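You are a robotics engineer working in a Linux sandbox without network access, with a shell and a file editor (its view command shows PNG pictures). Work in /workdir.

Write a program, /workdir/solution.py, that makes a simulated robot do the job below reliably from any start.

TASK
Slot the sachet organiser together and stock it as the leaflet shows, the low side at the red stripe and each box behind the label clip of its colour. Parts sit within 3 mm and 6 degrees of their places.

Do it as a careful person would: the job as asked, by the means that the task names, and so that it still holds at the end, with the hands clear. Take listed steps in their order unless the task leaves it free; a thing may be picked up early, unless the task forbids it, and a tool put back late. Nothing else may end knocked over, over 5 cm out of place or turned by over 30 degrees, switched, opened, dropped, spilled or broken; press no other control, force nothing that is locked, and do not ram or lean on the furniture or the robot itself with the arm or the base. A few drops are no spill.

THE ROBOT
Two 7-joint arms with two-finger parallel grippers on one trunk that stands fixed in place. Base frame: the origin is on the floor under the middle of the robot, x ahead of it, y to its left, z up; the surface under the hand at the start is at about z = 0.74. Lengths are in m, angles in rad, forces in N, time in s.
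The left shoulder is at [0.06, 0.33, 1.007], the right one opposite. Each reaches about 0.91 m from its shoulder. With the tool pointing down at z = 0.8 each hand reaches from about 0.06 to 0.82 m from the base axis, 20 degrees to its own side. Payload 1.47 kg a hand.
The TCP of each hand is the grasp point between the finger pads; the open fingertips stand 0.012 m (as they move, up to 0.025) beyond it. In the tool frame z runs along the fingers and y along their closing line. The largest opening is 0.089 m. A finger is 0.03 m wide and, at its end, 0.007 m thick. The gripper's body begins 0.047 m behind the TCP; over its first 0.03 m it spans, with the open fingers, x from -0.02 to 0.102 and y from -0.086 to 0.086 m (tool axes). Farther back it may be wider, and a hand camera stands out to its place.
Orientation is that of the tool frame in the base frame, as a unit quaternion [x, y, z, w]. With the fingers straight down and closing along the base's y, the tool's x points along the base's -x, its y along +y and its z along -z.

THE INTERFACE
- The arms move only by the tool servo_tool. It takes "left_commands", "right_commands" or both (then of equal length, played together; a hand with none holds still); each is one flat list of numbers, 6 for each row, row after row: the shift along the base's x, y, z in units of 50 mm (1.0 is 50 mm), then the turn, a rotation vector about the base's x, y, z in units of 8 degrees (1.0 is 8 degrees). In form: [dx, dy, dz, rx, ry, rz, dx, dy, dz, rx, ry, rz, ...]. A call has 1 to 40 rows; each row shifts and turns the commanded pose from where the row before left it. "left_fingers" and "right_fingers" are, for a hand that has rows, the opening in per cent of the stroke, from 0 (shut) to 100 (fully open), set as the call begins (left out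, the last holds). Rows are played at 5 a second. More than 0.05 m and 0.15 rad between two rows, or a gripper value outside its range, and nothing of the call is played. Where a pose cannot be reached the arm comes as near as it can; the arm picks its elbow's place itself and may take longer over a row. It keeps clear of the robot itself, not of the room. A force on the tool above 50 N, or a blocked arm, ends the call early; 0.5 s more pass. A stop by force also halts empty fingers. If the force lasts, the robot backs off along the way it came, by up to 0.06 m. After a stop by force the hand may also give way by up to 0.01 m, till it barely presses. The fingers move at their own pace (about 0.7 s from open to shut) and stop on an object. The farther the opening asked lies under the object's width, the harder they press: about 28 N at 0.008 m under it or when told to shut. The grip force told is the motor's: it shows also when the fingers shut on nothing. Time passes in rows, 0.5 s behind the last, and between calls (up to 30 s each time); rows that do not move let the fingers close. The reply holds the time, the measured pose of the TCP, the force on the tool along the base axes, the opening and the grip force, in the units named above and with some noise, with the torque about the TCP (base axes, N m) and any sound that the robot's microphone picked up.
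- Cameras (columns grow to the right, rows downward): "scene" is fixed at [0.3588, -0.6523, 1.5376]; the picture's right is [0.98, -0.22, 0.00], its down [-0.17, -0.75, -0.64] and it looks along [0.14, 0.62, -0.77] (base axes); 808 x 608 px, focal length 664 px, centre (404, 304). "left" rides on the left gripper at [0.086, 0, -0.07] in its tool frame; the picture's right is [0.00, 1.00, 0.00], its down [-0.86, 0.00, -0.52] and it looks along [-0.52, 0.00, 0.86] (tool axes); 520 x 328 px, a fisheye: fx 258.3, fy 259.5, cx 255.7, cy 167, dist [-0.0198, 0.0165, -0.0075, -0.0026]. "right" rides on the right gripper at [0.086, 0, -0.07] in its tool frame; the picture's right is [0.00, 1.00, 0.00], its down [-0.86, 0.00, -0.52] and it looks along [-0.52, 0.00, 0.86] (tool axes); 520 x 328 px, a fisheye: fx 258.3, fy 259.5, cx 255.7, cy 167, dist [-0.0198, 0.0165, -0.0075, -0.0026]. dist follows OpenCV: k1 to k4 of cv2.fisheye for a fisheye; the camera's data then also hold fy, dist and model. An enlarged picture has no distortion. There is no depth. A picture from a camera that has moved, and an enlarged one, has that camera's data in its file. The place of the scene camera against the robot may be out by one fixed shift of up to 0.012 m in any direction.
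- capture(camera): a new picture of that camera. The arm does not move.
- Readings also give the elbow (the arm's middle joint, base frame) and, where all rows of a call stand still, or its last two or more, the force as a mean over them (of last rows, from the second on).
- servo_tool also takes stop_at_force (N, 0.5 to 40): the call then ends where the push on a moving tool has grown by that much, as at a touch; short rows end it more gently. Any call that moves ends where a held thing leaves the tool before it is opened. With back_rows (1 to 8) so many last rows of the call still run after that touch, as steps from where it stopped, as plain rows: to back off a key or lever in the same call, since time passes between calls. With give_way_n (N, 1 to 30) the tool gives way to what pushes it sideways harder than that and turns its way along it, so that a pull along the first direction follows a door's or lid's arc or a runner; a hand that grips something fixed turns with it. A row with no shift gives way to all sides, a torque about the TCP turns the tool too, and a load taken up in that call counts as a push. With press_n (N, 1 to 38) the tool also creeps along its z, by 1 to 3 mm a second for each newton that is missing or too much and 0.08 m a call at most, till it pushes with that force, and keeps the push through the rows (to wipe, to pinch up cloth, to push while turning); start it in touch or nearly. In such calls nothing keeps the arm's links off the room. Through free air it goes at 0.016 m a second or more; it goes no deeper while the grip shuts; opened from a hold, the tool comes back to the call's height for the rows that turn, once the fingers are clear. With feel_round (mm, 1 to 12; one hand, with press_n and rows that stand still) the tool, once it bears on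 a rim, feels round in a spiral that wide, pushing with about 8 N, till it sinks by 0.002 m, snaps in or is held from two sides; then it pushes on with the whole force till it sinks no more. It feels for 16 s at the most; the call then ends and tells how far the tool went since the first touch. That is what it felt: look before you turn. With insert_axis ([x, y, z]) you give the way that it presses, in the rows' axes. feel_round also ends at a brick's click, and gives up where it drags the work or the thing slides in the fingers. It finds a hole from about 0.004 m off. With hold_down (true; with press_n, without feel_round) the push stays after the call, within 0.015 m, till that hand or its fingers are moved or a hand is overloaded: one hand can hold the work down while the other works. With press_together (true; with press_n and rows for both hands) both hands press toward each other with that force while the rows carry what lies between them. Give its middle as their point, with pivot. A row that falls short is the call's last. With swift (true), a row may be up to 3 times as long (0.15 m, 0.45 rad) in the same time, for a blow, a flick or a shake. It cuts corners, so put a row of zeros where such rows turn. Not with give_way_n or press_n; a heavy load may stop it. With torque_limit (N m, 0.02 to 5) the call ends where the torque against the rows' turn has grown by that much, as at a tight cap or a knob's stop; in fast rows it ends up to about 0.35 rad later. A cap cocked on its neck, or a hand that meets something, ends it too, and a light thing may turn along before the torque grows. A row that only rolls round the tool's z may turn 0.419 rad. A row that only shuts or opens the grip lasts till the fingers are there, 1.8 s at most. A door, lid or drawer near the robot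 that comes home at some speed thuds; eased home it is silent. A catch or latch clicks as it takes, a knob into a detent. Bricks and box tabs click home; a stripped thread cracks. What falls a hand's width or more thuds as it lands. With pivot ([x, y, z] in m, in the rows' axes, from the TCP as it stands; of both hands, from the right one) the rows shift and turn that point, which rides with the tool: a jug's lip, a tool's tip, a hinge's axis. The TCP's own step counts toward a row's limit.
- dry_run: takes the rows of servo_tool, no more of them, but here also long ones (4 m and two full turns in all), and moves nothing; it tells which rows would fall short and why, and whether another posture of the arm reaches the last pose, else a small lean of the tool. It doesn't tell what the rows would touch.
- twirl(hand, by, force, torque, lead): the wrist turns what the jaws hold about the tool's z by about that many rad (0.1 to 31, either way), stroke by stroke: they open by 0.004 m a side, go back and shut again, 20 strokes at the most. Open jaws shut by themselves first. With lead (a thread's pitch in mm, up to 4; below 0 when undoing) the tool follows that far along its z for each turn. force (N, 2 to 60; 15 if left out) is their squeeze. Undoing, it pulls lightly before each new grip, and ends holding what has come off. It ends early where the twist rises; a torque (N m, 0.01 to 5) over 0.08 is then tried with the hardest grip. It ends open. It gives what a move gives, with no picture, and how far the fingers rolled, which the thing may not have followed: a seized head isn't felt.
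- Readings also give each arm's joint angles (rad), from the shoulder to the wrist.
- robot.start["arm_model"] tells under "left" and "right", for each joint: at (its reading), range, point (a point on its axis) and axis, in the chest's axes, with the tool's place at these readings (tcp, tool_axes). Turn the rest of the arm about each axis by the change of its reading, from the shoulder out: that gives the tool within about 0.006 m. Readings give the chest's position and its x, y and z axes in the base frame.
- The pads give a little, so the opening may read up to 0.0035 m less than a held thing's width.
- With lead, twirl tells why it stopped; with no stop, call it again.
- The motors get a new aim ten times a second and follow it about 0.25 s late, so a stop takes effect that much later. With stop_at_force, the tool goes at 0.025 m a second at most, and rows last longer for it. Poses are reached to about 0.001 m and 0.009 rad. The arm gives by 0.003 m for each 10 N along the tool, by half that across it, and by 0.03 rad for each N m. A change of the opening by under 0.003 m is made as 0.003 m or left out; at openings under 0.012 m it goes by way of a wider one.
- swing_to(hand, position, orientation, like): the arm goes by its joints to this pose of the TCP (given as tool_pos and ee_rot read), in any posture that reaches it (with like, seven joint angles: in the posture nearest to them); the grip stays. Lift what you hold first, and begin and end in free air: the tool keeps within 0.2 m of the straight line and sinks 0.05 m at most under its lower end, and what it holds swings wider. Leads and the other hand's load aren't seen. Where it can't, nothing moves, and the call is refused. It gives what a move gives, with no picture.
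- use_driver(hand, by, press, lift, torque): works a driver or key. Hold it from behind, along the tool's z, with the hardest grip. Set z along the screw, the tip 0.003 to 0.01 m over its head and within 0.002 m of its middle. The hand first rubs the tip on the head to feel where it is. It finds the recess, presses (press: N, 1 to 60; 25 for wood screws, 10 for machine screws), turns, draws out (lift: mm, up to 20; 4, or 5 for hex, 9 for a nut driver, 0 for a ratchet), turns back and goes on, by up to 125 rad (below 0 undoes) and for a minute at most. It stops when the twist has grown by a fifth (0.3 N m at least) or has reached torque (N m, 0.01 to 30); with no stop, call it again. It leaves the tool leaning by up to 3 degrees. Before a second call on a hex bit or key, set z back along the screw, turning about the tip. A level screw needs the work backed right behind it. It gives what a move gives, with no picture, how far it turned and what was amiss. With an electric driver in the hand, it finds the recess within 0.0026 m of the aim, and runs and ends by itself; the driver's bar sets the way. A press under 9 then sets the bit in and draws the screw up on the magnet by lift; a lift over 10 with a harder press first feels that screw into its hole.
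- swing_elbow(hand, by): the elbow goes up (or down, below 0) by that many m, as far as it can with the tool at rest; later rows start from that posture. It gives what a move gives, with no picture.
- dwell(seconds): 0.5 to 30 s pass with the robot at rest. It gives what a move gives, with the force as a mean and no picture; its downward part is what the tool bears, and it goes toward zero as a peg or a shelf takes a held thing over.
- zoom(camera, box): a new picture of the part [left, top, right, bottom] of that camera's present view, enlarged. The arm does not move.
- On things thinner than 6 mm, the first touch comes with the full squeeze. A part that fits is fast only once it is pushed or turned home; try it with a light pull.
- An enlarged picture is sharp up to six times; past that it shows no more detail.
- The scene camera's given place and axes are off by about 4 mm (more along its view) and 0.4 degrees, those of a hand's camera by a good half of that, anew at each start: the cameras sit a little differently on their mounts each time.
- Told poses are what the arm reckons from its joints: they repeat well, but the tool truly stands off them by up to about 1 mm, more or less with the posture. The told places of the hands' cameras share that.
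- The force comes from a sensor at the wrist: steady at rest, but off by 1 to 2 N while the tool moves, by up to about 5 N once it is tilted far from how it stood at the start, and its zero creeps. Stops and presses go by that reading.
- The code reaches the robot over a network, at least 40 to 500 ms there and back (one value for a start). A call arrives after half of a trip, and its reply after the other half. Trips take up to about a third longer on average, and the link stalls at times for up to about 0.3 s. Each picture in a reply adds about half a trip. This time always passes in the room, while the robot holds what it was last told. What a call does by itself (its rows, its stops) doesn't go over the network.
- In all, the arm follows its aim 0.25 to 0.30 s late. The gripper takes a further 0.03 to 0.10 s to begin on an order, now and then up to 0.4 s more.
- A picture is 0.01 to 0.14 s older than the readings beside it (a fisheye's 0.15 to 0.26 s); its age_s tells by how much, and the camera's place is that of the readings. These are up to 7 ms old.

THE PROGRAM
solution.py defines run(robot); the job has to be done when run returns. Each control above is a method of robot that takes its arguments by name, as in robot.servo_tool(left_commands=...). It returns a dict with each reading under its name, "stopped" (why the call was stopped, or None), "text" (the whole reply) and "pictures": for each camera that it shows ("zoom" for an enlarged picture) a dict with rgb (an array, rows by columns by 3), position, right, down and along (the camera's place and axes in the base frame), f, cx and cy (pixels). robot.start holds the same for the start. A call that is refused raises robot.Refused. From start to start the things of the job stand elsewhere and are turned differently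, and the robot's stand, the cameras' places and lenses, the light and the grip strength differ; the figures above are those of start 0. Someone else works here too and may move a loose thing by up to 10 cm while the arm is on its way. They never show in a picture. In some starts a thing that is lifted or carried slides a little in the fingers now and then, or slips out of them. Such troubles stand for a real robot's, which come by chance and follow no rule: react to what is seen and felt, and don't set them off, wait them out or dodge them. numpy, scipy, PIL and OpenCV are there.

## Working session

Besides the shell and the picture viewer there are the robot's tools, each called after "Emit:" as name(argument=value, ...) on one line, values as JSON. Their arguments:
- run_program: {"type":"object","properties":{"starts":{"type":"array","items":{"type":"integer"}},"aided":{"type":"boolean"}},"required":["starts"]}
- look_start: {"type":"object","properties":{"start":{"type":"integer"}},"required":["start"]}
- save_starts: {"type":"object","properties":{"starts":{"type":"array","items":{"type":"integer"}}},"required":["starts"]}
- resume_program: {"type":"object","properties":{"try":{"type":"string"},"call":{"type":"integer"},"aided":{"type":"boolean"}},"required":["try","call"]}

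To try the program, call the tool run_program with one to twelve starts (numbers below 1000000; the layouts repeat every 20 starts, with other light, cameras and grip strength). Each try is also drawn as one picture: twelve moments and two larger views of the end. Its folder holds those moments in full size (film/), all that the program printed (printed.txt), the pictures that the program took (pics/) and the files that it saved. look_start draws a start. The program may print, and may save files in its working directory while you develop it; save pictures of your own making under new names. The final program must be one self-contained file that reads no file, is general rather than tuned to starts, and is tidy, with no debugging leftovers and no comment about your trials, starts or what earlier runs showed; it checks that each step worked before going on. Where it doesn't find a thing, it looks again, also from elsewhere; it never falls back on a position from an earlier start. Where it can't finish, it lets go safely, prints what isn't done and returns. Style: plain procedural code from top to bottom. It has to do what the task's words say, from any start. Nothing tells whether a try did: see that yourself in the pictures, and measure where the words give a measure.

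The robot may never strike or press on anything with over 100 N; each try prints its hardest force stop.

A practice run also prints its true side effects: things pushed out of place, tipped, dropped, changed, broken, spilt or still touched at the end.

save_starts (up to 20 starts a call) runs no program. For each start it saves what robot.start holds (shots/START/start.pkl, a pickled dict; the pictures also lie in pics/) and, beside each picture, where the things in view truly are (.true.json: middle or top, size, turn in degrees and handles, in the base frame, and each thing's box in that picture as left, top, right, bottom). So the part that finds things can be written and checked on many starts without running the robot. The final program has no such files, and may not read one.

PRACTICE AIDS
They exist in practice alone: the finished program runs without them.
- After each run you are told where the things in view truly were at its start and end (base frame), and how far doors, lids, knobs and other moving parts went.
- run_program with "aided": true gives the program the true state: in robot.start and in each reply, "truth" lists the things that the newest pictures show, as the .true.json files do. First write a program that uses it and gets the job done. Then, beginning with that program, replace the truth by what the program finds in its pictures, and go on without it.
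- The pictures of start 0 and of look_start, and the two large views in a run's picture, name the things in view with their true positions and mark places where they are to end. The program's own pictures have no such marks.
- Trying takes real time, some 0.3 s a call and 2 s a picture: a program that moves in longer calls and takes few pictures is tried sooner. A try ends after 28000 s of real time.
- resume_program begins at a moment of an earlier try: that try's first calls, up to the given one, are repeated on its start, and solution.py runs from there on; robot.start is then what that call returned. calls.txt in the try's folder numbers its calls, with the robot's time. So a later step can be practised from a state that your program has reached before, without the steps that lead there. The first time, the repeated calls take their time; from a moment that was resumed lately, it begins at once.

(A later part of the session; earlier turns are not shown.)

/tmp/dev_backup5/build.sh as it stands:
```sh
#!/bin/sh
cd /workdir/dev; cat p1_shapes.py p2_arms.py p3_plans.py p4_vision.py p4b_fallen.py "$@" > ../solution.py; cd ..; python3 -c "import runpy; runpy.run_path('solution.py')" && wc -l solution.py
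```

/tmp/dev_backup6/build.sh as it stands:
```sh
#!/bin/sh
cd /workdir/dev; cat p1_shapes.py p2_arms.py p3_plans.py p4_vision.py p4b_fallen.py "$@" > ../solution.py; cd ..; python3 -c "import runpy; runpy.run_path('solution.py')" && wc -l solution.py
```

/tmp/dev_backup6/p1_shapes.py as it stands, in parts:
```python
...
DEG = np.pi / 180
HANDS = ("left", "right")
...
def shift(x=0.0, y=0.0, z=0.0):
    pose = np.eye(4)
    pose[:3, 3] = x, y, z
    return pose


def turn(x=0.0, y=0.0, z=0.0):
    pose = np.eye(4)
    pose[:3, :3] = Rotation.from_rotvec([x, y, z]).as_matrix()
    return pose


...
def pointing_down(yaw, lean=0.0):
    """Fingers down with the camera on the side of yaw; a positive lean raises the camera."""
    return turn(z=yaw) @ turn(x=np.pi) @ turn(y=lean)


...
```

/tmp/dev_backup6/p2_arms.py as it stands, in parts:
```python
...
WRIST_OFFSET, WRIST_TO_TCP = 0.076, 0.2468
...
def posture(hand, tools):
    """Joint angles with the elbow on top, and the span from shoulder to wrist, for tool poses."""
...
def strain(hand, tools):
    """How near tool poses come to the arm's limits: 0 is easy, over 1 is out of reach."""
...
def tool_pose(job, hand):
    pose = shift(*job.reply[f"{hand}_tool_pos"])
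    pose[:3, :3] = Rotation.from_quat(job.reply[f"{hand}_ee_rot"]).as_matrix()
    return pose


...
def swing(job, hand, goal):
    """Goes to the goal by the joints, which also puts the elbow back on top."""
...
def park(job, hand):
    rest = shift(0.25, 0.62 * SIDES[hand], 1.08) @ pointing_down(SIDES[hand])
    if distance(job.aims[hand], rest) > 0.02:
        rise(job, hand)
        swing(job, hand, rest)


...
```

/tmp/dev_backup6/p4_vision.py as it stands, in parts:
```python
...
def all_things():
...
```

```bash
cd /workdir; for r in runs/035_*; do echo == $r; tail -n +21 $r/log.txt | grep -v "sight =\|locate = .* True\|lower =\|put $\|pick = True\|insert = True\|put = True\|stock = True" | cut -c1-150; done
```

```text
== runs/035_start170
  65 pick wall 1 left cost 2.6 grip [-8.  0. 65.] lean 20 call 42 directly
 117  STOP call 54 servo_tool force [675. 159. 817.] [-1.  0. -0.]
 126 pick wall 2 right cost 1.8 grip [-4.  0. 66.] lean 10 call 57 directly
 159 pick wall 3 right cost 0.3 grip [-4.  0. 66.] lean 10 call 72 directly
 183  FEEL ['the right tool went since the first touch: [-0.0012, -0.0013, -0.0054]']
 191 pick wall 4 right cost 0.0 grip [ 0.  0. 67.] lean 0 call 88 directly
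 219 inspect 
 232  measure = wall 1 v29 True 0.82 (0.2 0.1 -0.3|0.2) true (-0.6 -0.0 0.0|0.0)
 232  measure = wall 2 v29 True 0.72 (-0.0 -0.0 -0.4|-0.3) true (-0.1 -0.3 0.0|0.0)
 232  measure = wall 3 v29 True 0.73 (-0.1 0.0 -0.4|-0.2) true (-0.9 0.1 0.0|0.0)
 232  measure = wall 4 v29 True 0.72 (0.5 -0.1 -0.8|-0.3) true (-0.4 -0.2 0.0|0.0)
 232 pick tall rail left cost 5.3 grip [-0.  0. 83.] lean 30 call 110 directly
 273 inspect 
 282  measure = tall rail v35 True 0.84 (0.8 0.0 -0.9|0.1) true (0.5 -1.0 -0.0|0.0)
 282 pick medium rail left cost 0.1 grip [ 0.  0. 65.] lean 0 call 131 directly
 320 inspect 
 330  measure = medium rail v41 True 0.71 (0.1 0.2 -0.0|0.1) true (-0.0 0.0 -0.0|0.0)
 330 pick low rail left cost 0.0 grip [ 0.  0. 47.] lean 0 call 152 directly
 358  STOP call 163 servo_tool force [602.  67. 825.] [-0. -0.  1.]
 366  FEEL ['the left tool went since the first touch: [-0.0001, 0.0031, -0.025]']
 378 inspect 
 387  measure = low rail v47 True 0.74 (-0.3 0.4 0.7|0.0) true (-0.3 -0.0 -0.0|0.0) tilt 1
 387 pick blue clip left cost 1.1 grip [-4.  0. 33.] lean 10 call 175 directly
 420 pick yellow clip left cost 0.8 grip [ 0.  0. 29.] lean 0 call 189 directly
 457 pick pink clip right cost 0.7 grip [ 0.  0. 29.] lean 0 call 203 directly
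 489 pick green clip left cost 0.8 grip [ 0.  0. 29.] lean 0 call 218 directly
 507  DROP green clip at 20 of 22
 516 put = False (105.7 -146.2 0.0|54.7) tilt 180
 516 recover green clip (-90.7 -28.1 -153.0|-75.3) tilt 180 w 88.8
 517  search green clip call 229
 530   fallen_pose = green clip v58-60 0.82 mid [589. 255. 750.] tilt 179 TRUE d [1. 0. 1.] tilt 180
 547   fallen_pose = green clip v58-63 0.78 mid [590. 255. 750.] tilt 179 TRUE d [0. 0. 1.] tilt 180
 547  search = green clip on None mid [590. 255. 750.] tilt 179 TRUE d [0. 0. 1.] tilt 180
 547  inspect 
 566   measure = blue clip v66 True 0.82 (-0.1 -0.2 0.6|0.3) true 
 566   measure = yellow clip v66 True 0.81 (-0.3 -0.2 0.4|0.0) true 
 566   measure = pink clip v66 True 0.81 (1.2 -0.3 0.8|-0.4) true (1.9 0.1 0.0|0.0)
 566 pick green clip left cost 113.0 grip [  0. -11.  -3.] lean 180 call 255 by table
 585 set_down [0.49  0.16  0.762]
 604 set_down = None (-0.0 -2.0 22.0|0.0) tilt 180
 604 pick green clip right cost 53.8 grip [15. -0. -5.] lean -120 call 268 by table
 624 set_down [0.418 0.022 0.757]
 639  STOP call 279 servo_tool force [422.  19. 778.] [0. 1. 0.]
 647 set_down = None (-17.0 0.7 10.3|0.0) tilt 90
 647 pick green clip right cost 6.1 grip [12.  0. 30.] lean -30 call 282 directly
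 647  REFUSED swing_to it found no way there; nothing moved
 677  locate = base v73 False 0.00/0.03 err (-1.7 1.0 0.0|0.5)
 686  locate = base v75 False 0.00/0.07 0.03 err (-1.0 2.0 0.0|0.6)
 696 pick red clip left cost 0.7 grip [ 0.  0. 29.] lean 0 call 301 directly
 715  DROP red clip at 12 of 27
 722 put = False (159.0 -32.2 0.0|54.7)
 722 recover red clip (17.5 93.7 -122.9|-50.4) w 88.8
 723  search red clip call 312
 737   fallen_pose = red clip v77-79 0.87 mid [517.  48. 751.] tilt 1 TRUE d [ 1.  0. -0.] tilt 0
 754   fallen_pose = red clip v77-82 0.78 mid [517.  48. 751.] tilt 1 TRUE d [ 1.  0. -0.] tilt 0
 754  search = red clip on None mid [517.  48. 751.] tilt 1 TRUE d [ 1.  0. -0.] tilt 0
 754  inspect 
 774   measure = blue clip v85 True 0.85 (-0.4 -0.0 0.2|0.2) true 
 774   measure = green clip v85 True 0.87 (0.6 0.2 0.4|-0.2) true (0.4 -0.2 0.0|0.0)
 774   measure = yellow clip v85 True 0.87 (-0.3 -0.2 -0.0|-0.1) true 
 774   measure = pink clip v85 True 0.82 (0.3 -0.2 0.4|-0.1) true (0.7 0.8 0.0|0.0)
 774 pick red clip left cost 0.5 grip [ 0.  0. 29.] lean 0 call 341 directly
 806 pick brown clip left cost 0.5 grip [ 0.  0. 29.] lean 0 call 355 directly
 838 inspect 
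 847  measure = red clip v94 True 0.85 (-1.0 0.3 0.9|0.5) true (-1.2 -0.3 0.0|1.0)
 847  measure = brown clip v94 True 0.80 (1.2 -0.5 0.6|0.7) true (0.9 -1.2 0.0|0.0)
 847 pick header left cost 2.6 grip [ 8.  0. 66.] lean -20 call 376 directly
 864  DROP header at 16 of 28
 871 put = False 
 871 recover header  w 88.8
 872  search header call 386
 884   fallen_pose = header v96-98 0.54 mid [697. 179. 776.] tilt 1
 899   fallen_pose = header v96-101 0.49 mid [697. 180. 776.] tilt 1
 899  search = header on None mid [697. 180. 776.] tilt 1
 899  inspect 
 915   measure = blue clip v104 True 0.81 (0.3 -0.2 0.0|0.2) true 
 915   measure = green clip v104 True 0.86 (-0.2 0.3 0.3|-0.1) true (-0.6 -0.5 0.0|0.0)
 915   measure = red clip v104 True 0.88 (-1.1 0.2 0.3|0.4) true (-1.2 -0.3 0.0|1.0)
 915   measure = brown clip v104 True 0.80 (1.1 -0.4 -0.1|0.4) true (0.9 -1.2 0.0|0.0)
 915 pick header left cost 19.6 grip [16.  0. 77.] lean 10 call 410 by table
 928 set_down [0.47 0.02 0.74]
 945 set_down = None 
 945 pick header right cost 1.9 grip [-8.  0. 66.] lean -20 call 423 directly
 977 inspect 
 990  measure = header v112 True 0.60 (0.3 1.3 0.4|-0.3) true 
 990 pick brown box right cost 8.3 grip [  0.   0. 108.] lean 0 call 446 by table
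1012 set_down [0.47 0.02 0.74]
1030 set_down = None (0.7 -0.7 0.0|0.0)
1030 pick blue box left cost 0.9 grip [ -0.   4. 105.] lean 10 call 460 directly
1064 pick yellow box right cost 1.6 grip [ -0.  -4. 112.] lean 10 call 475 directly
1071 pick = False  w 40.8
1071 pick brown box left cost 1.4 grip [ -0.  -4. 112.] lean 10 call 479 directly
1093  DROP brown box at 18 of 20
1101 put = False (-11.8 -323.6 0.0|30.9) tilt 90
1101 recover brown box (-87.3 -56.1 -185.6|-82.6) tilt 90 w 88.8
1102  search brown box call 491
1112   fallen_pose = brown box v120-122 0.66 mid [705. 241. 768.] tilt 91 TRUE d [ 1.  0. -0.] tilt 90
1131   fallen_pose = brown box v120-125 0.61 mid [705. 241. 768.] tilt 90 TRUE d [1. 0. 0.] tilt 90
1131  search = brown box on None mid [705. 241. 768.] tilt 90 TRUE d [1. 0. 0.] tilt 90
1131  inspect 
1150   measure = header v128 True 0.65 (0.4 -2.1 -2.0|-0.3) true 
1150   measure = blue box v128 True 0.77 (-0.6 1.2 0.0|-0.0) true 
1150   measure = blue clip v128 True 0.64 (0.2 -0.2 -1.2|-0.2) true 
1150   measure = green clip v128 True 0.88 (-0.4 -0.2 -0.9|0.0) true (-0.6 -0.5 0.0|0.0)
1150   measure = yellow clip v128 True 0.68 (-0.0 -0.2 -1.9|0.2) true 
1150   measure = pink clip v128 True 0.76 (1.1 -0.2 -1.2|-0.0) true (0.7 0.8 0.0|0.0)
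1150   measure = red clip v128 True 0.87 (-1.1 -0.2 -1.0|0.6) true (-1.0 -1.2 0.0|1.0)
1150   measure = brown clip v128 True 0.84 (0.3 -0.4 -1.5|-0.0) true (0.9 -1.2 0.0|0.0)
1150 pick brown box left cost 46.3 grip [28.  0. 24.] lean 90 call 516 by table
1169 set_down [0.51  0.06  0.768]
1189 set_down = None (-28.0 0.0 56.0|0.0) tilt 90
1189 pick brown box left cost 13.2 grip [ 12.   0. 105.] lean -30 call 529 by table
1210 set_down [0.48 0.17 0.74]
1232 set_down = None (-1.0 0.0 0.0|1.0)
1232 pick yellow box right cost 1.6 grip [ -0.  -4. 112.] lean -10 call 542 directly
1258  STOP call 554 servo_tool force [662. -21. 935.] [ 1. -0. -3.]
1272 pick brown box left cost 1.4 grip [ -0.  -4. 112.] lean 10 call 557 directly
1312 inspect 
1322  measure = yellow box v141 True 0.76 (-1.8 -1.8 0.0|-0.0) true 
1322  measure = brown box v141 True 0.74 (2.4 1.2 0.0|0.0) true (0.9 1.4 -0.0|0.0)
1322 pick brown box left cost 8.2 grip [ -0.  -4. 126.] lean 10 call 579 directly
1353 inspect 
1365  measure = brown box v145 True 0.72 (2.4 0.6 0.0|0.0) true (0.2 0.1 0.0|0.0)
1365 pick green box left cost 4.2 grip [-0. 12. 85.] lean 10 call 596 directly
1397 pick pink box left cost 4.0 grip [-0. 12. 85.] lean 10 call 610 directly
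1411  DROP pink box at 5 of 14
1416 put = False (-119.4 26.4 0.0|4.4) tilt 90
1416 recover pink box (-54.9 71.1 -168.6|5.5) tilt 90 w 88.8
1417  search pink box call 620
1427   fallen_pose = pink box v150-152 0.91 mid [463. 266. 760.] tilt 90 TRUE d [-0.  0.  0.] tilt 90
1444   fallen_pose = pink box v150-155 0.89 mid [463. 266. 759.] tilt 90 TRUE d [0. 0. 1.] tilt 90
1444  search = pink box on None mid [463. 266. 759.] tilt 90 TRUE d [0. 0. 1.] tilt 90
1444  inspect 
1460   measure = green box v158 True 0.79 (-0.6 -3.0 0.0|-0.0) true (-0.4 -2.3 0.0|0.0)
1460   measure = green clip v158 True 0.78 (-0.5 0.4 0.0|-0.0) true (-0.6 -0.5 0.0|0.0)
1460 pick green box left cost 3.1 grip [-0. 12. 85.] lean 10 call 645 directly
1491 pick pink box right cost 7.2 grip [ -0. -16.  84.] lean -20 call 655 directly
1494  REFUSED swing_to it found no way there; nothing moved
1504  search pink box call 662
1517   fallen_pose = pink box v161-163 0.91 mid [463. 266. 760.] tilt 90 TRUE d [ 0.  0. -0.] tilt 90
1534   fallen_pose = pink box v161-166 0.92 mid [463. 266. 760.] tilt 90 TRUE d [0. 0. 0.] tilt 90
1534  search = pink box on None mid [463. 266. 760.] tilt 90 TRUE d [0. 0. 0.] tilt 90
1534 pick = False (655.9 695.7 -19.8|58.4) tilt 90 w 67.6
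1534 pick pink box right cost 12.2 grip [ -0. -16.  84.] lean -20 call 681 directly
1546  REFUSED swing_to it found no way there; nothing moved
1555  search pink box call 689
1567   fallen_pose = pink box v168-170 0.87 mid [463. 266. 760.] tilt 90 TRUE d [0. 0. 0.] tilt 90
1584   fallen_pose = pink box v168-173 0.88 mid [463. 266. 759.] tilt 90 TRUE d [0. 0. 1.] tilt 90
1584  search = pink box on None mid [463. 266. 759.] tilt 90 TRUE d [0. 0. 1.] tilt 90
1584 pick = False (654.8 695.3 -23.3|58.5) tilt 90 w 67.6
1584 pick pink box right cost 17.2 grip [ -0. -16.  84.] lean -20 call 707 directly
1595  REFUSED swing_to it found no way there; nothing moved
1604  search pink box call 715
1615   fallen_pose = pink box v175-177 0.93 mid [463. 266. 760.] tilt 90 TRUE d [ 0.  0. -0.] tilt 90
1633   fallen_pose = pink box v175-180 0.92 mid [463. 266. 760.] tilt 90 TRUE d [0. 0. 0.] tilt 90
1633  search = pink box on None mid [463. 266. 760.] tilt 90 TRUE d [0. 0. 0.] tilt 90
1633 pick = False (658.0 693.0 -16.4|58.4) tilt 90 w 67.2
1633 pick pink box right cost 19.9 grip [ -0. -15.  62.] lean 60 call 733 by table
1662 set_down [0.5  0.13 0.74]
1690 set_down = None (-0.0 -1.0 0.0|0.0)
1690 pick red box right cost 3.4 grip [ -0. -12.  85.] lean -10 call 749 directly
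1731 pick pink box right cost 3.2 grip [ -0. -12.  85.] lean 10 call 763 directly
1754  STOP call 774 servo_tool force [598.  -4. 890.] [ 1. -0. -2.]
1770 inspect 
1784  measure = green box v191 True 0.78 (-0.6 -1.2 0.0|-0.0) true (0.1 -0.1 0.0|0.0)
1784  measure = pink box v191 True 0.72 (-1.2 -1.2 0.0|0.0) true (-1.6 -2.6 0.0|0.0)
1784  measure = red box v191 True 0.79 (-1.2 -1.2 0.0|0.0) true (-2.2 -2.1 0.0|0.0)
1793 FINAL slot 1(-0.6 -0.0 0.0|0.0) slot 2(-0.4 0.6 0.0|0.0) slot 3(-0.9 0.1 0.0|0.0) slot 4(-0.4 -0.2 0.0|0.0) tall rail(0.5 -1.0 0.0|0.0) medium ra
1793 real 3112 s, calls 785, views 191 cpu 276 {'swing_to': 684, 'zoom': 298, 'servo_tool': 1847, 'dwell': 9}
== runs/035_start173
  72 pick wall 1 left cost 0.2 grip [ 0.  0. 67.] lean 0 call 42 directly
 128  STOP call 54 servo_tool force [393. 193. 818.] [-1. -0. -1.]
 137 pick wall 2 left cost 0.2 grip [ 0.  0. 67.] lean 0 call 57 directly
 170 pick wall 3 right cost 0.4 grip [ 0.  0. 67.] lean 0 call 71 directly
 204 pick wall 4 right cost 0.1 grip [ 0.  0. 67.] lean 0 call 86 directly
 238 inspect 
 254  measure = wall 1 v29 True 0.79 (0.2 -0.1 -0.6|-0.1) true (0.6 -0.2 0.0|0.0)
 254  measure = wall 2 v29 True 0.65 (0.2 -0.1 -0.5|0.2) true (0.6 -0.4 0.0|0.0)
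 254  measure = wall 3 v29 True 0.71 (-0.1 0.3 -0.2|0.1) true (-0.6 0.2 0.0|0.0)
 254  measure = wall 4 v29 True 0.64 (0.2 0.1 -0.2|-0.1) true (-0.5 -0.6 0.0|0.0)
 254 pick tall rail left cost 0.0 grip [ 0.  0. 79.] lean 0 call 108 directly
 300 inspect 
 312  measure = tall rail v35 True 0.77 (-0.4 0.3 -0.5|-0.0) true (0.0 0.1 -0.0|0.0)
 312 pick medium rail left cost 0.2 grip [-4.  0. 64.] lean -10 call 129 directly
 354 inspect 
 365  measure = medium rail v41 True 0.73 (-0.2 -0.2 0.1|-0.0) true (-1.0 -0.1 0.0|0.0)
 365 pick low rail left cost 0.2 grip [-4.  0. 46.] lean -10 call 150 directly
 409 inspect 
 421  measure = low rail v47 True 0.79 (-0.4 -0.0 0.0|-0.0) true (-1.0 0.1 -0.0|0.0)
 421 pick red clip left cost 4.5 grip [-8.  0. 37.] lean 0 call 171 directly
 439  DROP red clip at 4 of 8
 445 put = False (104.7 64.1 14.0|-57.7) tilt 90
 445 recover red clip (40.3 21.8 -120.4|-71.4) tilt 90 w 88.8
 447  search red clip call 181
 462   fallen_pose = red clip v49-51 0.27 mid [363.  37. 775.] tilt 101 TRUE d [ 2. -1. -3.] tilt 90
 482   fallen_pose = red clip v49-54 0.43 mid [365.  36. 772.] tilt 89 TRUE d [ 0. -0. -0.] tilt 90
 501   fallen_pose = red clip v55-57 0.61 mid [366.  36. 773.] tilt 90 TRUE d [-1. -0. -1.] tilt 90
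 520   fallen_pose = red clip v55-60 0.61 mid [366.  36. 772.] tilt 89 TRUE d [-1. -0.  0.] tilt 90
 520  search = red clip on base mid [366.  36. 772.] tilt 89 TRUE d [-1. -0.  0.] tilt 90
 520 pick low rail left cost 0.2 grip [-4.  0. 46.] lean -10 call 207 directly to rail rack
 578 pick medium rail left cost 0.2 grip [-4.  0. 64.] lean -10 call 221 directly to rail rack
 594  MOVED call 228 servo_tool red clip [365.  36. 754.] -> [378.  35. 754.] dyaw 0 tilt 90 hand [385.  82. 818.]
 615 search red clip call 235
 628  fallen_pose = red clip v67-69 0.53 mid [379.  34. 764.] tilt 90 TRUE d [-1.  1. -4.] tilt 90
 650  fallen_pose = red clip v67-72 0.66 mid [378.  36. 759.] tilt 89 TRUE d [-0. -1.  1.] tilt 90
 650 search = red clip on base mid [378.  36. 759.] tilt 89 TRUE d [-0. -1.  1.] tilt 90
 650 pick tall rail left cost 0.0 grip [ 0.  0. 79.] lean 0 call 253 directly to rail rack
 703 pick wall 4 right cost 0.3 grip [ 0.  0. 67.] lean 0 call 268 directly to wall rack
 742 search red clip call 283
 757  fallen_pose = red clip v79-81 0.78 mid [378.  35. 760.] tilt 91 TRUE d [ 0. -0. -0.] tilt 90
 779  fallen_pose = red clip v79-84 0.83 mid [378.  36. 760.] tilt 87 TRUE d [-0. -1. -0.] tilt 90
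 779 search = red clip on base mid [378.  36. 760.] tilt 87 TRUE d [-0. -1. -0.] tilt 90
 779 pick red clip left cost 43.6 grip [ -0. -19.  17.] lean 90 call 302 by table
 801 set_down [ 0.241 -0.27   0.746]
 825 set_down = left (66.0 -41.0 -17.0|53.0) tilt 88
 825 recover red clip (-0.5 6.1 10.3|-0.5) tilt 88 w 34.0
 825  set_down [ 0.23  -0.259  0.746]
 838  set_down = left (-4.0 -102.0 1.0|-5.0) tilt 87
 838  MOVED call 321 servo_tool red clip [ 234. -260.  848.] -> [ 216. -232.  740.] dyaw 36 tilt 178 hand [ 233. -267.  874.]
 839  search red clip call 321
 854   fallen_pose = red clip v88-90 0.83 mid [ 215. -232.  751.] tilt 179 TRUE d [-0.  0.  0.] tilt 180
 872   fallen_pose = red clip v88-93 0.87 mid [ 215. -232.  750.] tilt 179 TRUE d [-0.  0.  1.] tilt 180
 872  search = red clip on None mid [ 215. -232.  750.] tilt 179 TRUE d [-0.  0.  1.] tilt 180
 872  inspect 
 902   measure = wall 1 v96 True 0.79 (0.2 0.3 -0.9|0.1) true (0.6 -0.2 0.0|0.0)
 902   measure = wall 2 v96 True 0.63 (0.2 0.2 -0.9|0.1) true (0.6 -0.4 0.0|0.0)
 902   measure = wall 3 v96 True 0.68 (0.2 -0.1 -0.6|0.2) true (-0.6 0.2 0.0|0.0)
 902 pick wall 4 right cost 0.3 grip [ 0.  0. 67.] lean 0 call 350 directly
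 928  STOP call 362 servo_tool force [383.  52. 818.] [-0. -0. -1.]
 934  FEEL ['the right tool went since the first touch: [-0.0004, -0.0016, -0.0053]']
 943 inspect 
 957  measure = wall 4 v102 True 0.63 (0.1 -0.1 -0.6|0.3) true (-0.5 -0.6 0.0|0.0)
 957 pick tall rail left cost 0.0 grip [ 0.  0. 79.] lean 0 call 374 directly
1000 inspect 
1012  measure = tall rail v108 True 0.76 (-0.3 0.1 -0.3|-0.0) true (0.0 0.1 -0.0|0.0)
1012 pick medium rail left cost 0.2 grip [-4.  0. 64.] lean -10 call 395 directly
1043  STOP call 406 servo_tool force [384.  82. 852.] [-1.  1.  1.]
1052  FEEL ['the left tool went since the first touch: [-0.0009, 0.0011, -0.033]']
1063 inspect 
1075  measure = medium rail v114 True 0.70 (-0.5 0.2 0.0|0.1) true (-1.0 -0.1 0.0|0.0) tilt 1
1075 pick low rail left cost 0.2 grip [-4.  0. 46.] lean -10 call 418 directly
1118 inspect 
1129  measure = low rail v120 True 0.79 (-0.3 -0.2 0.0|0.0) true (-1.0 0.1 0.0|0.0)
1129 pick red clip left cost 55.1 grip [10. -0. -9.] lean 150 call 439 by table
1129  REFUSED swing_to it found no way there; nothing moved
1143  locate = red clip v121 False 0.00 err (0.3 0.5 21.4|0.1) tilt 180
1143  search red clip call 442
1158  search = red clip on None mid [ 216. -233.  750.] tilt 179 TRUE d [-1.  1.  1.] tilt 180
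1163  REFUSED swing_to it found no way there; nothing moved
1177  search red clip call 456
1188   fallen_pose = red clip v125-127 0.91 mid [ 215. -232.  751.] tilt 178 TRUE d [-0.  0.  0.] tilt 180
1206   fallen_pose = red clip v125-130 0.91 mid [ 215. -232.  750.] tilt 179 TRUE d [-0.  0.  1.] tilt 180
1206  search = red clip on None mid [ 215. -232.  750.] tilt 179 TRUE d [-0.  0.  1.] tilt 180
1206 pick = False (-796.3 431.7 -81.0|-27.2) tilt 180 w 27.7
1206 pick red clip left cost 55.6 grip [15. -0. -5.] lean -120 call 474 by table
1219  REFUSED swing_to it found no way there; nothing moved
1227  locate = red clip v131 False 0.56/0.59 0.55 err (0.3 0.7 21.2|0.0) tilt 180
1227  search red clip call 479
1240  search = red clip on None mid [ 215. -233.  750.] tilt 179 TRUE d [-0.  1.  1.] tilt 180
1244  REFUSED swing_to it found no way there; nothing moved
1256  search red clip call 492
1268   fallen_pose = red clip v135-137 0.90 mid [ 215. -233.  750.] tilt 177 TRUE d [-0.  1.  1.] tilt 180
1286   fallen_pose = red clip v135-140 0.88 mid [ 215. -232.  750.] tilt 179 TRUE d [-0.  0.  1.] tilt 180
1286  search = red clip on None mid [ 215. -232.  750.] tilt 179 TRUE d [-0.  0.  1.] tilt 180
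1286 pick = False (89.6 -431.1 801.8|-27.5) tilt 180 w 27.7
1286 pick red clip right cost 58.3 grip [ 0. 21. -8.] lean 150 call 510 by table
1311 set_down [ 0.53  -0.051  0.746]
1329 set_down = None (0.0 -6.0 11.0|1.0) tilt 90
1329 pick red clip left cost 16.6 grip [ 0. 20. 33.] lean -30 call 524 by table
1352 set_down [ 0.53 -0.04  0.74]
1374 set_down = None (-0.0 0.0 0.0|0.0)
1374 pick pink clip right cost 2.0 grip [-12.   0.  33.] lean -10 call 538 directly
1378  REFUSED swing_to it found no way there; nothing moved
1395  search pink clip call 546
1409   fallen_pose = pink clip v146-148 0.67 mid [260. 308. 751.] tilt 1 TRUE d [-0.  0. -0.] tilt 0
1428   fallen_pose = pink clip v146-151 0.46 mid [260. 308. 751.] tilt 1 TRUE d [-0.  0. -0.] tilt 0
1428  search = pink clip on None mid [260. 308. 751.] tilt 1 TRUE d [-0.  0. -0.] tilt 0
1428  search green box call 565
1450  search = green box on None mid [315. 288. 777.] tilt 0 TRUE d [ 1.  0. -0.] tilt 0
1450  search pink box call 572
1462  search = pink box on None mid [322. 378. 777.] tilt 0 TRUE d [-1.  0. -0.] tilt 0
1462  search blue clip call 578
1473  search = blue clip on None mid [251. 245. 751.] tilt 0
1473 pick = False (811.8 -507.0 -169.9|-80.6) w 28.4
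1473 pick pink clip right cost 4.0 grip [-12.   0.  33.] lean 10 call 584 directly
1477  REFUSED swing_to it found no way there; nothing moved
1494  search pink clip call 591
1508   fallen_pose = pink clip v162-164 0.55 mid [259. 310. 751.] tilt 11 TRUE d [ 1. -2. -0.] tilt 0
1527   fallen_pose = pink clip v162-167 0.44 mid [260. 308. 751.] tilt 0 TRUE d [-0.  0.  0.] tilt 0
1527  search = pink clip on None mid [260. 308. 751.] tilt 0 TRUE d [-0.  0.  0.] tilt 0
1527  search green box call 610
1551  search = green box on None mid [317. 288. 777.] tilt 0 TRUE d [-1.  0. -0.] tilt 0
1551  search pink box call 617
1562  search = pink box on None mid [320. 378. 777.] tilt 0 TRUE d [ 1.  0. -0.] tilt 0
1562  search blue clip call 623
1573  search = blue clip on None mid [251. 245. 751.] tilt 0
1573 pick = False (-718.7 509.1 -435.5|-80.6) w 28.4
1573 pick pink clip right cost 7.7 grip [12.  0. 33.] lean -10 call 629 directly
1577  REFUSED swing_to it found no way there; nothing moved
1594  search pink clip call 637
1609   fallen_pose = pink clip v178-180 0.55 mid [263. 304. 755.] tilt 97 TRUE d [-3.  4. -4.] tilt 0
1627   fallen_pose = pink clip v178-183 0.37 mid [263. 304. 756.] tilt 94 TRUE d [-3.  4. -5.] tilt 0
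1653   fallen_pose = pink clip v184-186 0.78 mid [259. 308. 751.] tilt 6 TRUE d [ 1. -0.  0.] tilt 0
1672   fallen_pose = pink clip v184-189 0.51 mid [260. 308. 751.] tilt 2 TRUE d [ 0.  0. -0.] tilt 0
1672  search = pink clip on None mid [260. 308. 751.] tilt 2 TRUE d [ 0.  0. -0.] tilt 0
1672  search green box call 674
1693  search = green box on None mid [315. 288. 777.] tilt 0 TRUE d [ 1.  0. -0.] tilt 0
1693  search pink box call 681
1704  search = pink box on None mid [320. 378. 777.] tilt 0 TRUE d [ 1.  0. -0.] tilt 0
1704  search blue clip call 687
1715  search = blue clip on None mid [251. 245. 751.] tilt 0
1715 pick = False (-810.0 510.1 -169.5|-80.8) w 28.4
1715 pick pink clip right cost 9.5 grip [-9.  0. 31.] lean 20 call 693 directly
1719  REFUSED swing_to it found no way there; nothing moved
1732  search pink clip call 700
1744   fallen_pose = pink clip v200-202 0.60 mid [260. 308. 751.] tilt 1 TRUE d [-0.  0. -0.] tilt 0
1763   fallen_pose = pink clip v200-205 0.44 mid [260. 308. 751.] tilt 1 TRUE d [-0.  0.  0.] tilt 0
1763  search = pink clip on None mid [260. 308. 751.] tilt 1 TRUE d [-0.  0.  0.] tilt 0
1763  search green box call 718
1783  search = green box on None mid [315. 288. 777.] tilt 0 TRUE d [ 1.  0. -0.] tilt 0
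1783  search pink box call 725
1795  search = pink box on None mid [322. 378. 777.] tilt 0 TRUE d [-1.  0. -0.] tilt 0
1795  search blue clip call 731
1806  search = blue clip on None mid [251. 245. 751.] tilt 0
1806 pick = False (-619.3 513.9 -552.2|-81.0) w 28.4
1806 pick pink clip right cost 10.1 grip [-0. -8. 32.] lean 0 call 737 by table
1830 set_down [0.53 0.05 0.74]
1848 set_down = None (-1.4 -1.4 0.0|1.0)
1848 pick blue clip right cost 1.5 grip [-4.  0. 33.] lean 10 call 751 directly
1880 pick yellow clip left cost 1.2 grip [-4.  0. 33.] lean -10 call 765 directly
1900 recover yellow clip  w 11.9
1900  set_down [ 0.23 -0.27  0.74]
1926  set_down = None 
1926  inspect 
1940   measure = blue clip v224 True 0.84 (1.1 -0.6 -0.1|-0.0) true 
1949 FINAL slot 1(0.6 -0.2 0.0|0.0) slot 2(-0.4 -0.4 0.0|0.0) slot 3(-0.5 -0.6 0.0|0.0) slot 4(-0.5 -0.8 0.0|0.0) tall rail(1.0 0.2 0.0|0.0) medium ra
1949 real 3256 s, calls 788, views 224 cpu 362 {'swing_to': 878, 'zoom': 400, 'servo_tool': 1606, 'dwell': 2}
```

```bash
cd /workdir; awk '$1>=1232 && $1<=1366' runs/035_start170/log.txt | cut -c1-170; echo ...; awk '$1>=1690' runs/035_start170/log.txt | cut -c1-600; echo; awk '$1>=779 && $1<=840' runs/035_start173/log.txt | cut -c1-170; sed -n 308,323p runs/035_start173/calls.txt
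```

```text
1232 set_down = None (-1.0 0.0 0.0|1.0)
1232 pick yellow box right cost 1.6 grip [ -0.  -4. 112.] lean -10 call 542 directly
1239  locate = yellow box v133 True 0.76/0.72 0.00 err 
1248 pick = True  w 51.2
1248 put 
1255  locate = base v134 True 0.63/0.62 err (0.7 -0.2 0.0|0.5)
1255  sight = hand  w 51.2
1258  locate = base v135 True 0.57 err (0.3 1.0 0.0|0.4)
1258  sight = hand  w 51.2
1258  STOP call 554 servo_tool force [662. -21. 935.] [ 1. -0. -3.]
1269  lower = h 0.9
1269  stock = True h 0.9  track [-0.7  1.   0.9  0.1  0.3 -0.2]
1272 put = True 
1272 pick brown box left cost 1.4 grip [ -0.  -4. 112.] lean 10 call 557 directly
1280  locate = brown box v136 True 0.44/0.44 0.20 err (-0.5 1.3 0.0|0.5)
1291 pick = True (-0.6 3.0 -0.7|0.5) w 51.2
1291 put 
1296  locate = base v137 True 0.64/0.51 0.00 err (-1.1 0.9 0.0|-0.1)
1296  sight = hand (-0.9 1.2 -0.6|0.3) w 51.2
1298  locate = base v138 True 0.43/0.04 0.02 err (-0.7 1.3 0.0|-0.0)
1298  sight = hand (-0.3 2.2 -1.5|0.2) tilt 1 w 51.2
1308  lower = h 0.4
1308  stock = True h 0.4 (0.2 2.7 0.0|-0.0) track [ 1.3  0.7  0.4 -0.1 -0.4 -0.2]
1312 put = True (0.2 2.7 0.0|-0.0)
1312 inspect 
1322  locate = base v141 True 0.52 err (-0.2 1.1 0.0|0.1)
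1322  measure = yellow box v141 True 0.76 (-1.8 -1.8 0.0|-0.0) true 
1322  measure = brown box v141 True 0.74 (2.4 1.2 0.0|0.0) true (0.9 1.4 -0.0|0.0)
1322 pick brown box left cost 8.2 grip [ -0.  -4. 126.] lean 10 call 579 directly
1328  locate = base v142 True 0.46/0.46 err (-0.5 0.9 0.0|0.0)
1338 pick = True (-0.3 0.3 -1.4|0.3) w 51.2
1338 put 
1350  lower = h 1.7
1350  stock = True h 1.7 (-0.3 1.0 0.0|0.0) track [0.2 0.4 1.7 0.1 0.  0.1]
1353 put = True (-0.3 1.0 0.0|0.0)
1353 inspect 
1365  locate = base v145 True 0.52 err (-0.6 1.5 0.0|0.0)
1365  measure = brown box v145 True 0.72 (2.4 0.6 0.0|0.0) true (0.2 0.1 0.0|0.0)
1365 pick green box left cost 4.2 grip [-0. 12. 85.] lean 10 call 596 directly
...
1690 set_down = None (-0.0 -1.0 0.0|0.0)
1690 pick red box right cost 3.4 grip [ -0. -12.  85.] lean -10 call 749 directly
1695  locate = red box v183 True 0.79 err (0.5 -1.6 0.0|-0.1)
1704 pick = True (0.4 -1.1 -0.7|0.0) w 50.8
1704 put 
1711  locate = base v184 True 0.48/0.48 err (-0.3 1.4 0.0|0.3)
1711  sight = hand (0.3 -1.8 -0.0|0.2) w 50.8
1717  locate = base v185 True 0.48/0.48 err (0.1 0.4 0.0|0.5)
1717  sight = hand (-0.4 -2.6 -0.1|0.4) w 50.8
1727  lower = h 0.6
1727  stock = True h 0.6 (-1.8 -1.7 0.0|0.5) track [-1.6  0.1  0.6  0.   0.2  0.1]
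1731 put = True (-1.8 -1.7 0.0|0.5)
1731 pick pink box right cost 3.2 grip [ -0. -12.  85.] lean 10 call 763 directly
1737  locate = pink box v186 True 0.74 err (0.2 -1.2 0.0|0.3)
1746 pick = True (-0.4 -1.7 0.5|0.5) w 50.8
1746 put 
1748  locate = base v187 True 0.48/0.05 err (-0.9 0.1 0.0|1.0)
1748  sight = hand (0.7 -0.7 0.6|0.3) w 50.8
1754  locate = base v188 True 0.44/0.03 0.02 err (-0.0 0.9 0.0|0.7)
1754  sight = hand (-0.5 -1.4 -0.3|0.3) w 50.8
1754  STOP call 774 servo_tool force [598.  -4. 890.] [ 1. -0. -2.]
1767  lower = h -0.4
1767  stock = True h -0.4 (-1.2 -0.9 0.0|0.7) track [-1.1  0.5 -0.4  0.1  0.1  0. ]
1770 put = True (-1.2 -0.9 0.0|0.7)
1770 inspect 
1784  locate = base v191 True 0.45/0.45 err (-0.4 1.5 0.0|0.2)
1784  measure = green box v191 True 0.78 (-0.6 -1.2 0.0|-0.0) true (0.1 -0.1 0.0|0.0)
1784  measure = pink box v191 True 0.72 (-1.2 -1.2 0.0|0.0) true (-1.6 -2.6 0.0|0.0)
1784  measure = red box v191 True 0.79 (-1.2 -1.2 0.0|0.0) true (-2.2 -2.1 0.0|0.0)
1793 FINAL slot 1(-0.6 -0.0 0.0|0.0) slot 2(-0.4 0.6 0.0|0.0) slot 3(-0.9 0.1 0.0|0.0) slot 4(-0.4 -0.2 0.0|0.0) tall rail(0.5 -1.0 0.0|0.0) medium rail(0.3 -1.0 0.0|0.0) low rail(-1.0 -1.2 0.0|0.0) green clip(-0.6 -0.5 0.0|0.0) red clip(-1.0 -1.2 0.0|0.0) pink clip(-0.7 -0.8 0.0|0.0) brown clip(0.7 -0.2 0.0|0.0) brown box(0.2 0.1 0.0|0.0) green box(-0.1 0.1 0.0|0.0) red box(-2.2 -2.1 0.0|0.0) pink box(-1.6 -2.6 0.0|0.0)
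1793 real 3112 s, calls 785, views 191 cpu 276 {'swing_to': 684, 'zoom': 298, 'servo_tool': 1847, 'dwell': 9}

 779  fallen_pose = red clip v79-84 0.83 mid [378.  36. 760.] tilt 87 TRUE d [-0. -1. -0.] tilt 90
 779 search = red clip on base mid [378.  36. 760.] tilt 87 TRUE d [-0. -1. -0.] tilt 90
 779 pick red clip left cost 43.6 grip [ -0. -19.  17.] lean 90 call 302 by table
 790  locate = base v85 True 0.56/0.75 0.73 err (-0.0 0.5 0.0|-0.1)
 801 pick = True (0.9 5.7 9.1|-0.2) tilt 90 w 34.0
 801 set_down [ 0.241 -0.27   0.746]
 825  lower = h 46.9
 825 set_down = left (66.0 -41.0 -17.0|53.0) tilt 88
 825 recover red clip (-0.5 6.1 10.3|-0.5) tilt 88 w 34.0
 825  set_down [ 0.23  -0.259  0.746]
 838   lower = h 108.5
 838  set_down = left (-4.0 -102.0 1.0|-5.0) tilt 87
 838  MOVED call 321 servo_tool red clip [ 234. -260.  848.] -> [ 216. -232.  740.] dyaw 36 tilt 178 hand [ 233. -267.  874.]
 839  search red clip call 321
308 798.5 s servo_tool
309 800.7 s servo_tool
310 809.1 s servo_tool
311 810.1 s servo_tool
312 810.5 s zoom
313 815.0 s servo_tool
314 816.1 s servo_tool
315 825.0 s servo_tool
316 829.3 s servo_tool
317 829.7 s zoom
318 834.5 s servo_tool
319 835.6 s servo_tool
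320 837.6 s servo_tool
321 838.9 s servo_tool
322 840.0 s servo_tool
323 843.7 s swing_to
```

```bash
cd /workdir; cat > dev/x8.py <<'EOF'

def run(robot):
    job = SimpleNamespace(robot=robot, reply=robot.start, things=all_things(), hand="left", aims={}, casts={}, mounts={})
    job.aims = {hand: tool_pose(job, hand) for hand in HANDS}
    park(job,'left')
    hand='right'; start=shift(0.5,0.0,0.95)@pointing_down(0.6); swing(job,hand,start)
    import pickle; out=[]
    for x,y,z,(ly,lean) in product((0.14,0.2,0.26,0.32,0.4),(0.0,0.1,0.2,0.3,0.4),(0.77,0.95),((0,0),(0,-30),(0,30),(90,30),(90,-30))):
        goal=shift(x,y,z)@turn(z=ly*DEG)@turn(y=lean*DEG)@turn(z=-ly*DEG)@pointing_down(0.9)
        s=strain(hand,goal)
        if s>1.05: continue
        row=np.r_[(goal[:3,3]-start[:3,3])/0.05,Rotation.from_matrix(goal[:3,:3]@start[:3,:3].T).as_rotvec()/(8*DEG)]
        r=robot.dry_run(right_commands=row.tolist()); t=' | '.join(l for l in r['text'].split('\n') if not l.startswith(('left_','right_','chest','time')))
        w=goal[:3,3]-WRIST_TO_TCP*goal[:3,2]
        out.append((goal,t)); print(x,y,z,ly,lean,'s %.2f'%s,'j0 %.2f'%posture(hand,goal)[0][0],'w',w.round(2),t[:170])
    pickle.dump(out,open('probe.pkl','wb'))
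EOF
sh dev/build.sh p5_job.py x8.py
```

```text
1805 solution.py
```

Emit:
run_program(starts=[173], aided=true)

```text
start 173: the program ran to its end; ended at 68 s after 175 calls; force stops 0; side effects: none; picture: runs/036_start173/film.png
truly, at the start (base frame, m): organiser base middle [0.385, 0.087, 0.747], turned -94.0 degrees; sloping wall middle [0.484, -0.133, 0.797], turned -93.0 degrees; sloping wall middle [0.482, -0.173, 0.797], turned -93.0 degrees; sloping wall middle [0.48, -0.213, 0.797], turned -93.0 degrees; sloping wall middle [0.478, -0.253, 0.797], turned -93.0 degrees; low rail middle [0.42, 0.448, 0.769], turned -108.0 degrees; medium rail middle [0.458, 0.436, 0.778], turned -108.0 degrees; tall rail middle [0.496, 0.423, 0.787], turned -108.0 degrees; green label clip middle [0.236, 0.186, 0.751], turned -96.0 degrees; green tea box middle [0.316, 0.288, 0.777], turned -84.0 degrees; red label clip middle [0.355, -0.086, 0.751], turned -127.0 degrees; spiced tea box middle [0.343, -0.247, 0.777], turned -64.0 degrees; pink label clip middle [0.26, 0.308, 0.751], turned 42.0 degrees; sweetener box middle [0.321, 0.378, 0.777], turned -79.0 degrees; brown label clip middle [0.225, 0.061, 0.751], turned -97.0 degrees; sugar box middle [0.391, -0.37, 0.796], turned 162.0 degrees
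truly, at the end (base frame, m): organiser base middle [0.385, 0.087, 0.747], turned -94.0 degrees; sloping wall middle [0.484, -0.133, 0.797], turned -93.0 degrees; sloping wall middle [0.482, -0.173, 0.797], turned -93.0 degrees; sloping wall middle [0.48, -0.213, 0.797], turned -93.0 degrees; sloping wall middle [0.478, -0.253, 0.797], turned -93.0 degrees; low rail middle [0.42, 0.448, 0.769], turned -108.0 degrees; medium rail middle [0.458, 0.436, 0.778], turned -108.0 degrees; tall rail middle [0.496, 0.423, 0.787], turned -108.0 degrees; green label clip middle [0.236, 0.186, 0.751], turned -96.0 degrees; green tea box middle [0.316, 0.288, 0.777], turned -84.0 degrees; red label clip middle [0.355, -0.086, 0.751], turned -127.0 degrees; spiced tea box middle [0.343, -0.247, 0.777], turned -64.0 degrees; pink label clip middle [0.26, 0.308, 0.751], turned 42.0 degrees; sweetener box middle [0.321, 0.378, 0.777], turned -79.0 degrees; brown label clip middle [0.225, 0.061, 0.751], turned -97.0 degrees; sugar box middle [0.391, -0.37, 0.796], turned 162.0 degrees
 1.02] every row is in reach
0.4 0.0 0.77 0 -30 s 0.79 j0 0.81 w [0.28 0.   0.98] every row is in reach
0.4 0.0 0.77 0 30 s 0.00 j0 0.63 w [0.52 0.   0.98] every row is in reach
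0.4 0.0 0.77 90 30 s 0.00 j0 0.91 w [0.4  0.12 0.98] every row is in reach
0.4 0.0 0.77 90 -30 s 0.75 j0 0.72 w [ 0.4  -0.12  0.98] every row is in reach
0.4 0.0 0.95 0 0 s 0.00 j0 0.77 w [0.4 0.  1.2] every row is in reach
0.4 0.0 0.95 0 -30 s 0.05 j0 0.90 w [0.28 0.   1.16] every row is in reach
0.4 0.0 0.95 0 30 s 0.00 j0 0.62 w [0.52 0.   1.16] every row is in reach
0.4 0.0 0.95 90 30 s 0.00 j0 0.93 w [0.4  0.12 1.16] every row is in reach
0.4 0.0 0.95 90 -30 s 0.00 j0 0.64 w [ 0.4  -0.12  1.16] every row is in reach
0.4 0.1 0.77 0 0 s 0.03 j0 0.90 w [0.4  0.1  1.02] every row is in reach
0.4 0.1 0.77 0 -30 s 0.51 j0 0.98 w [0.28 0.1  0.98] every row is in reach
0.4 0.1 0.77 0 30 s 0.00 j0 0.76 w [0.52 0.1  0.98] every row is in reach
0.4 0.1 0.77 90 30 s 0.03 j0 1.01 w [0.4  0.22 0.98] every row is in reach
0.4 0.1 0.77 90 -30 s 0.88 j0 0.88 w [ 0.4  -0.02  0.98] every row is in reach
0.4 0.1 0.95 0 0 s 0.00 j0 0.90 w [0.4 0.1 1.2] every row is in reach
0.4 0.1 0.95 0 -30 s 0.00 j0 1.04 w [0.28 0.1  1.16] every row is in reach
0.4 0.1 0.95 0 30 s 0.18 j0 0.74 w [0.52 0.1  1.16] every row is in reach
0.4 0.1 0.95 90 30 s 0.48 j0 1.03 w [0.4  0.22 1.16] every row is in reach
0.4 0.1 0.95 90 -30 s 0.20 j0 0.81 w [ 0.4  -0.02  1.16] every row is in reach
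0.4 0.2 0.77 0 0 s 0.00 j0 1.00 w [0.4  0.2  1.02] every row is in reach
0.4 0.2 0.77 0 -30 s 0.15 j0 1.10 w [0.28 0.2  0.98] every row is in reach
0.4 0.2 0.77 0 30 s 0.83 j0 0.85 w [0.52 0.2  0.98] every row is in reach
0.4 0.2 0.77 90 -30 s 0.92 j0 0.99 w [0.4  0.08 0.98] every row is in reach
0.4 0.2 0.95 0 0 s 0.08 j0 1.00 w [0.4 0.2 1.2] every row is in reach
0.4 0.2 0.95 0 -30 s 0.00 j0 1.14 w [0.28 0.2  1.16] every row is in reach
0.4 0.2 0.95 90 -30 s 0.22 j0 0.94 w [0.4  0.08 1.16] every row is in reach
0.4 0.3 0.77 0 0 s 0.94 j0 1.08 w [0.4  0.3  1.02] every row is in reach
0.4 0.3 0.77 0 -30 s 0.26 j0 1.19 w [0.28 0.3  0.98] every row is in reach
0.4 0.3 0.77 90 -30 s 0.77 j0 1.05 w [0.4  0.18 0.98] every row is in reach
0.4 0.3 0.95 0 -30 s 0.48 j0 1.22 w [0.28 0.3  1.16] every row is in reach
0.4 0.3 0.95 90 -30 s 0.04 j0 1.02 w [0.4  0.18 1.16] every row is in reach
0.4 0.4 0.77 90 -30 s 0.79 j0 1.10 w [0.4  0.28 0.98] every row is in reach
0.4 0.4 0.95 90 -30 s 0.93 j0 1.08 w [0.4  0.28 1.16] every row is in reach
```

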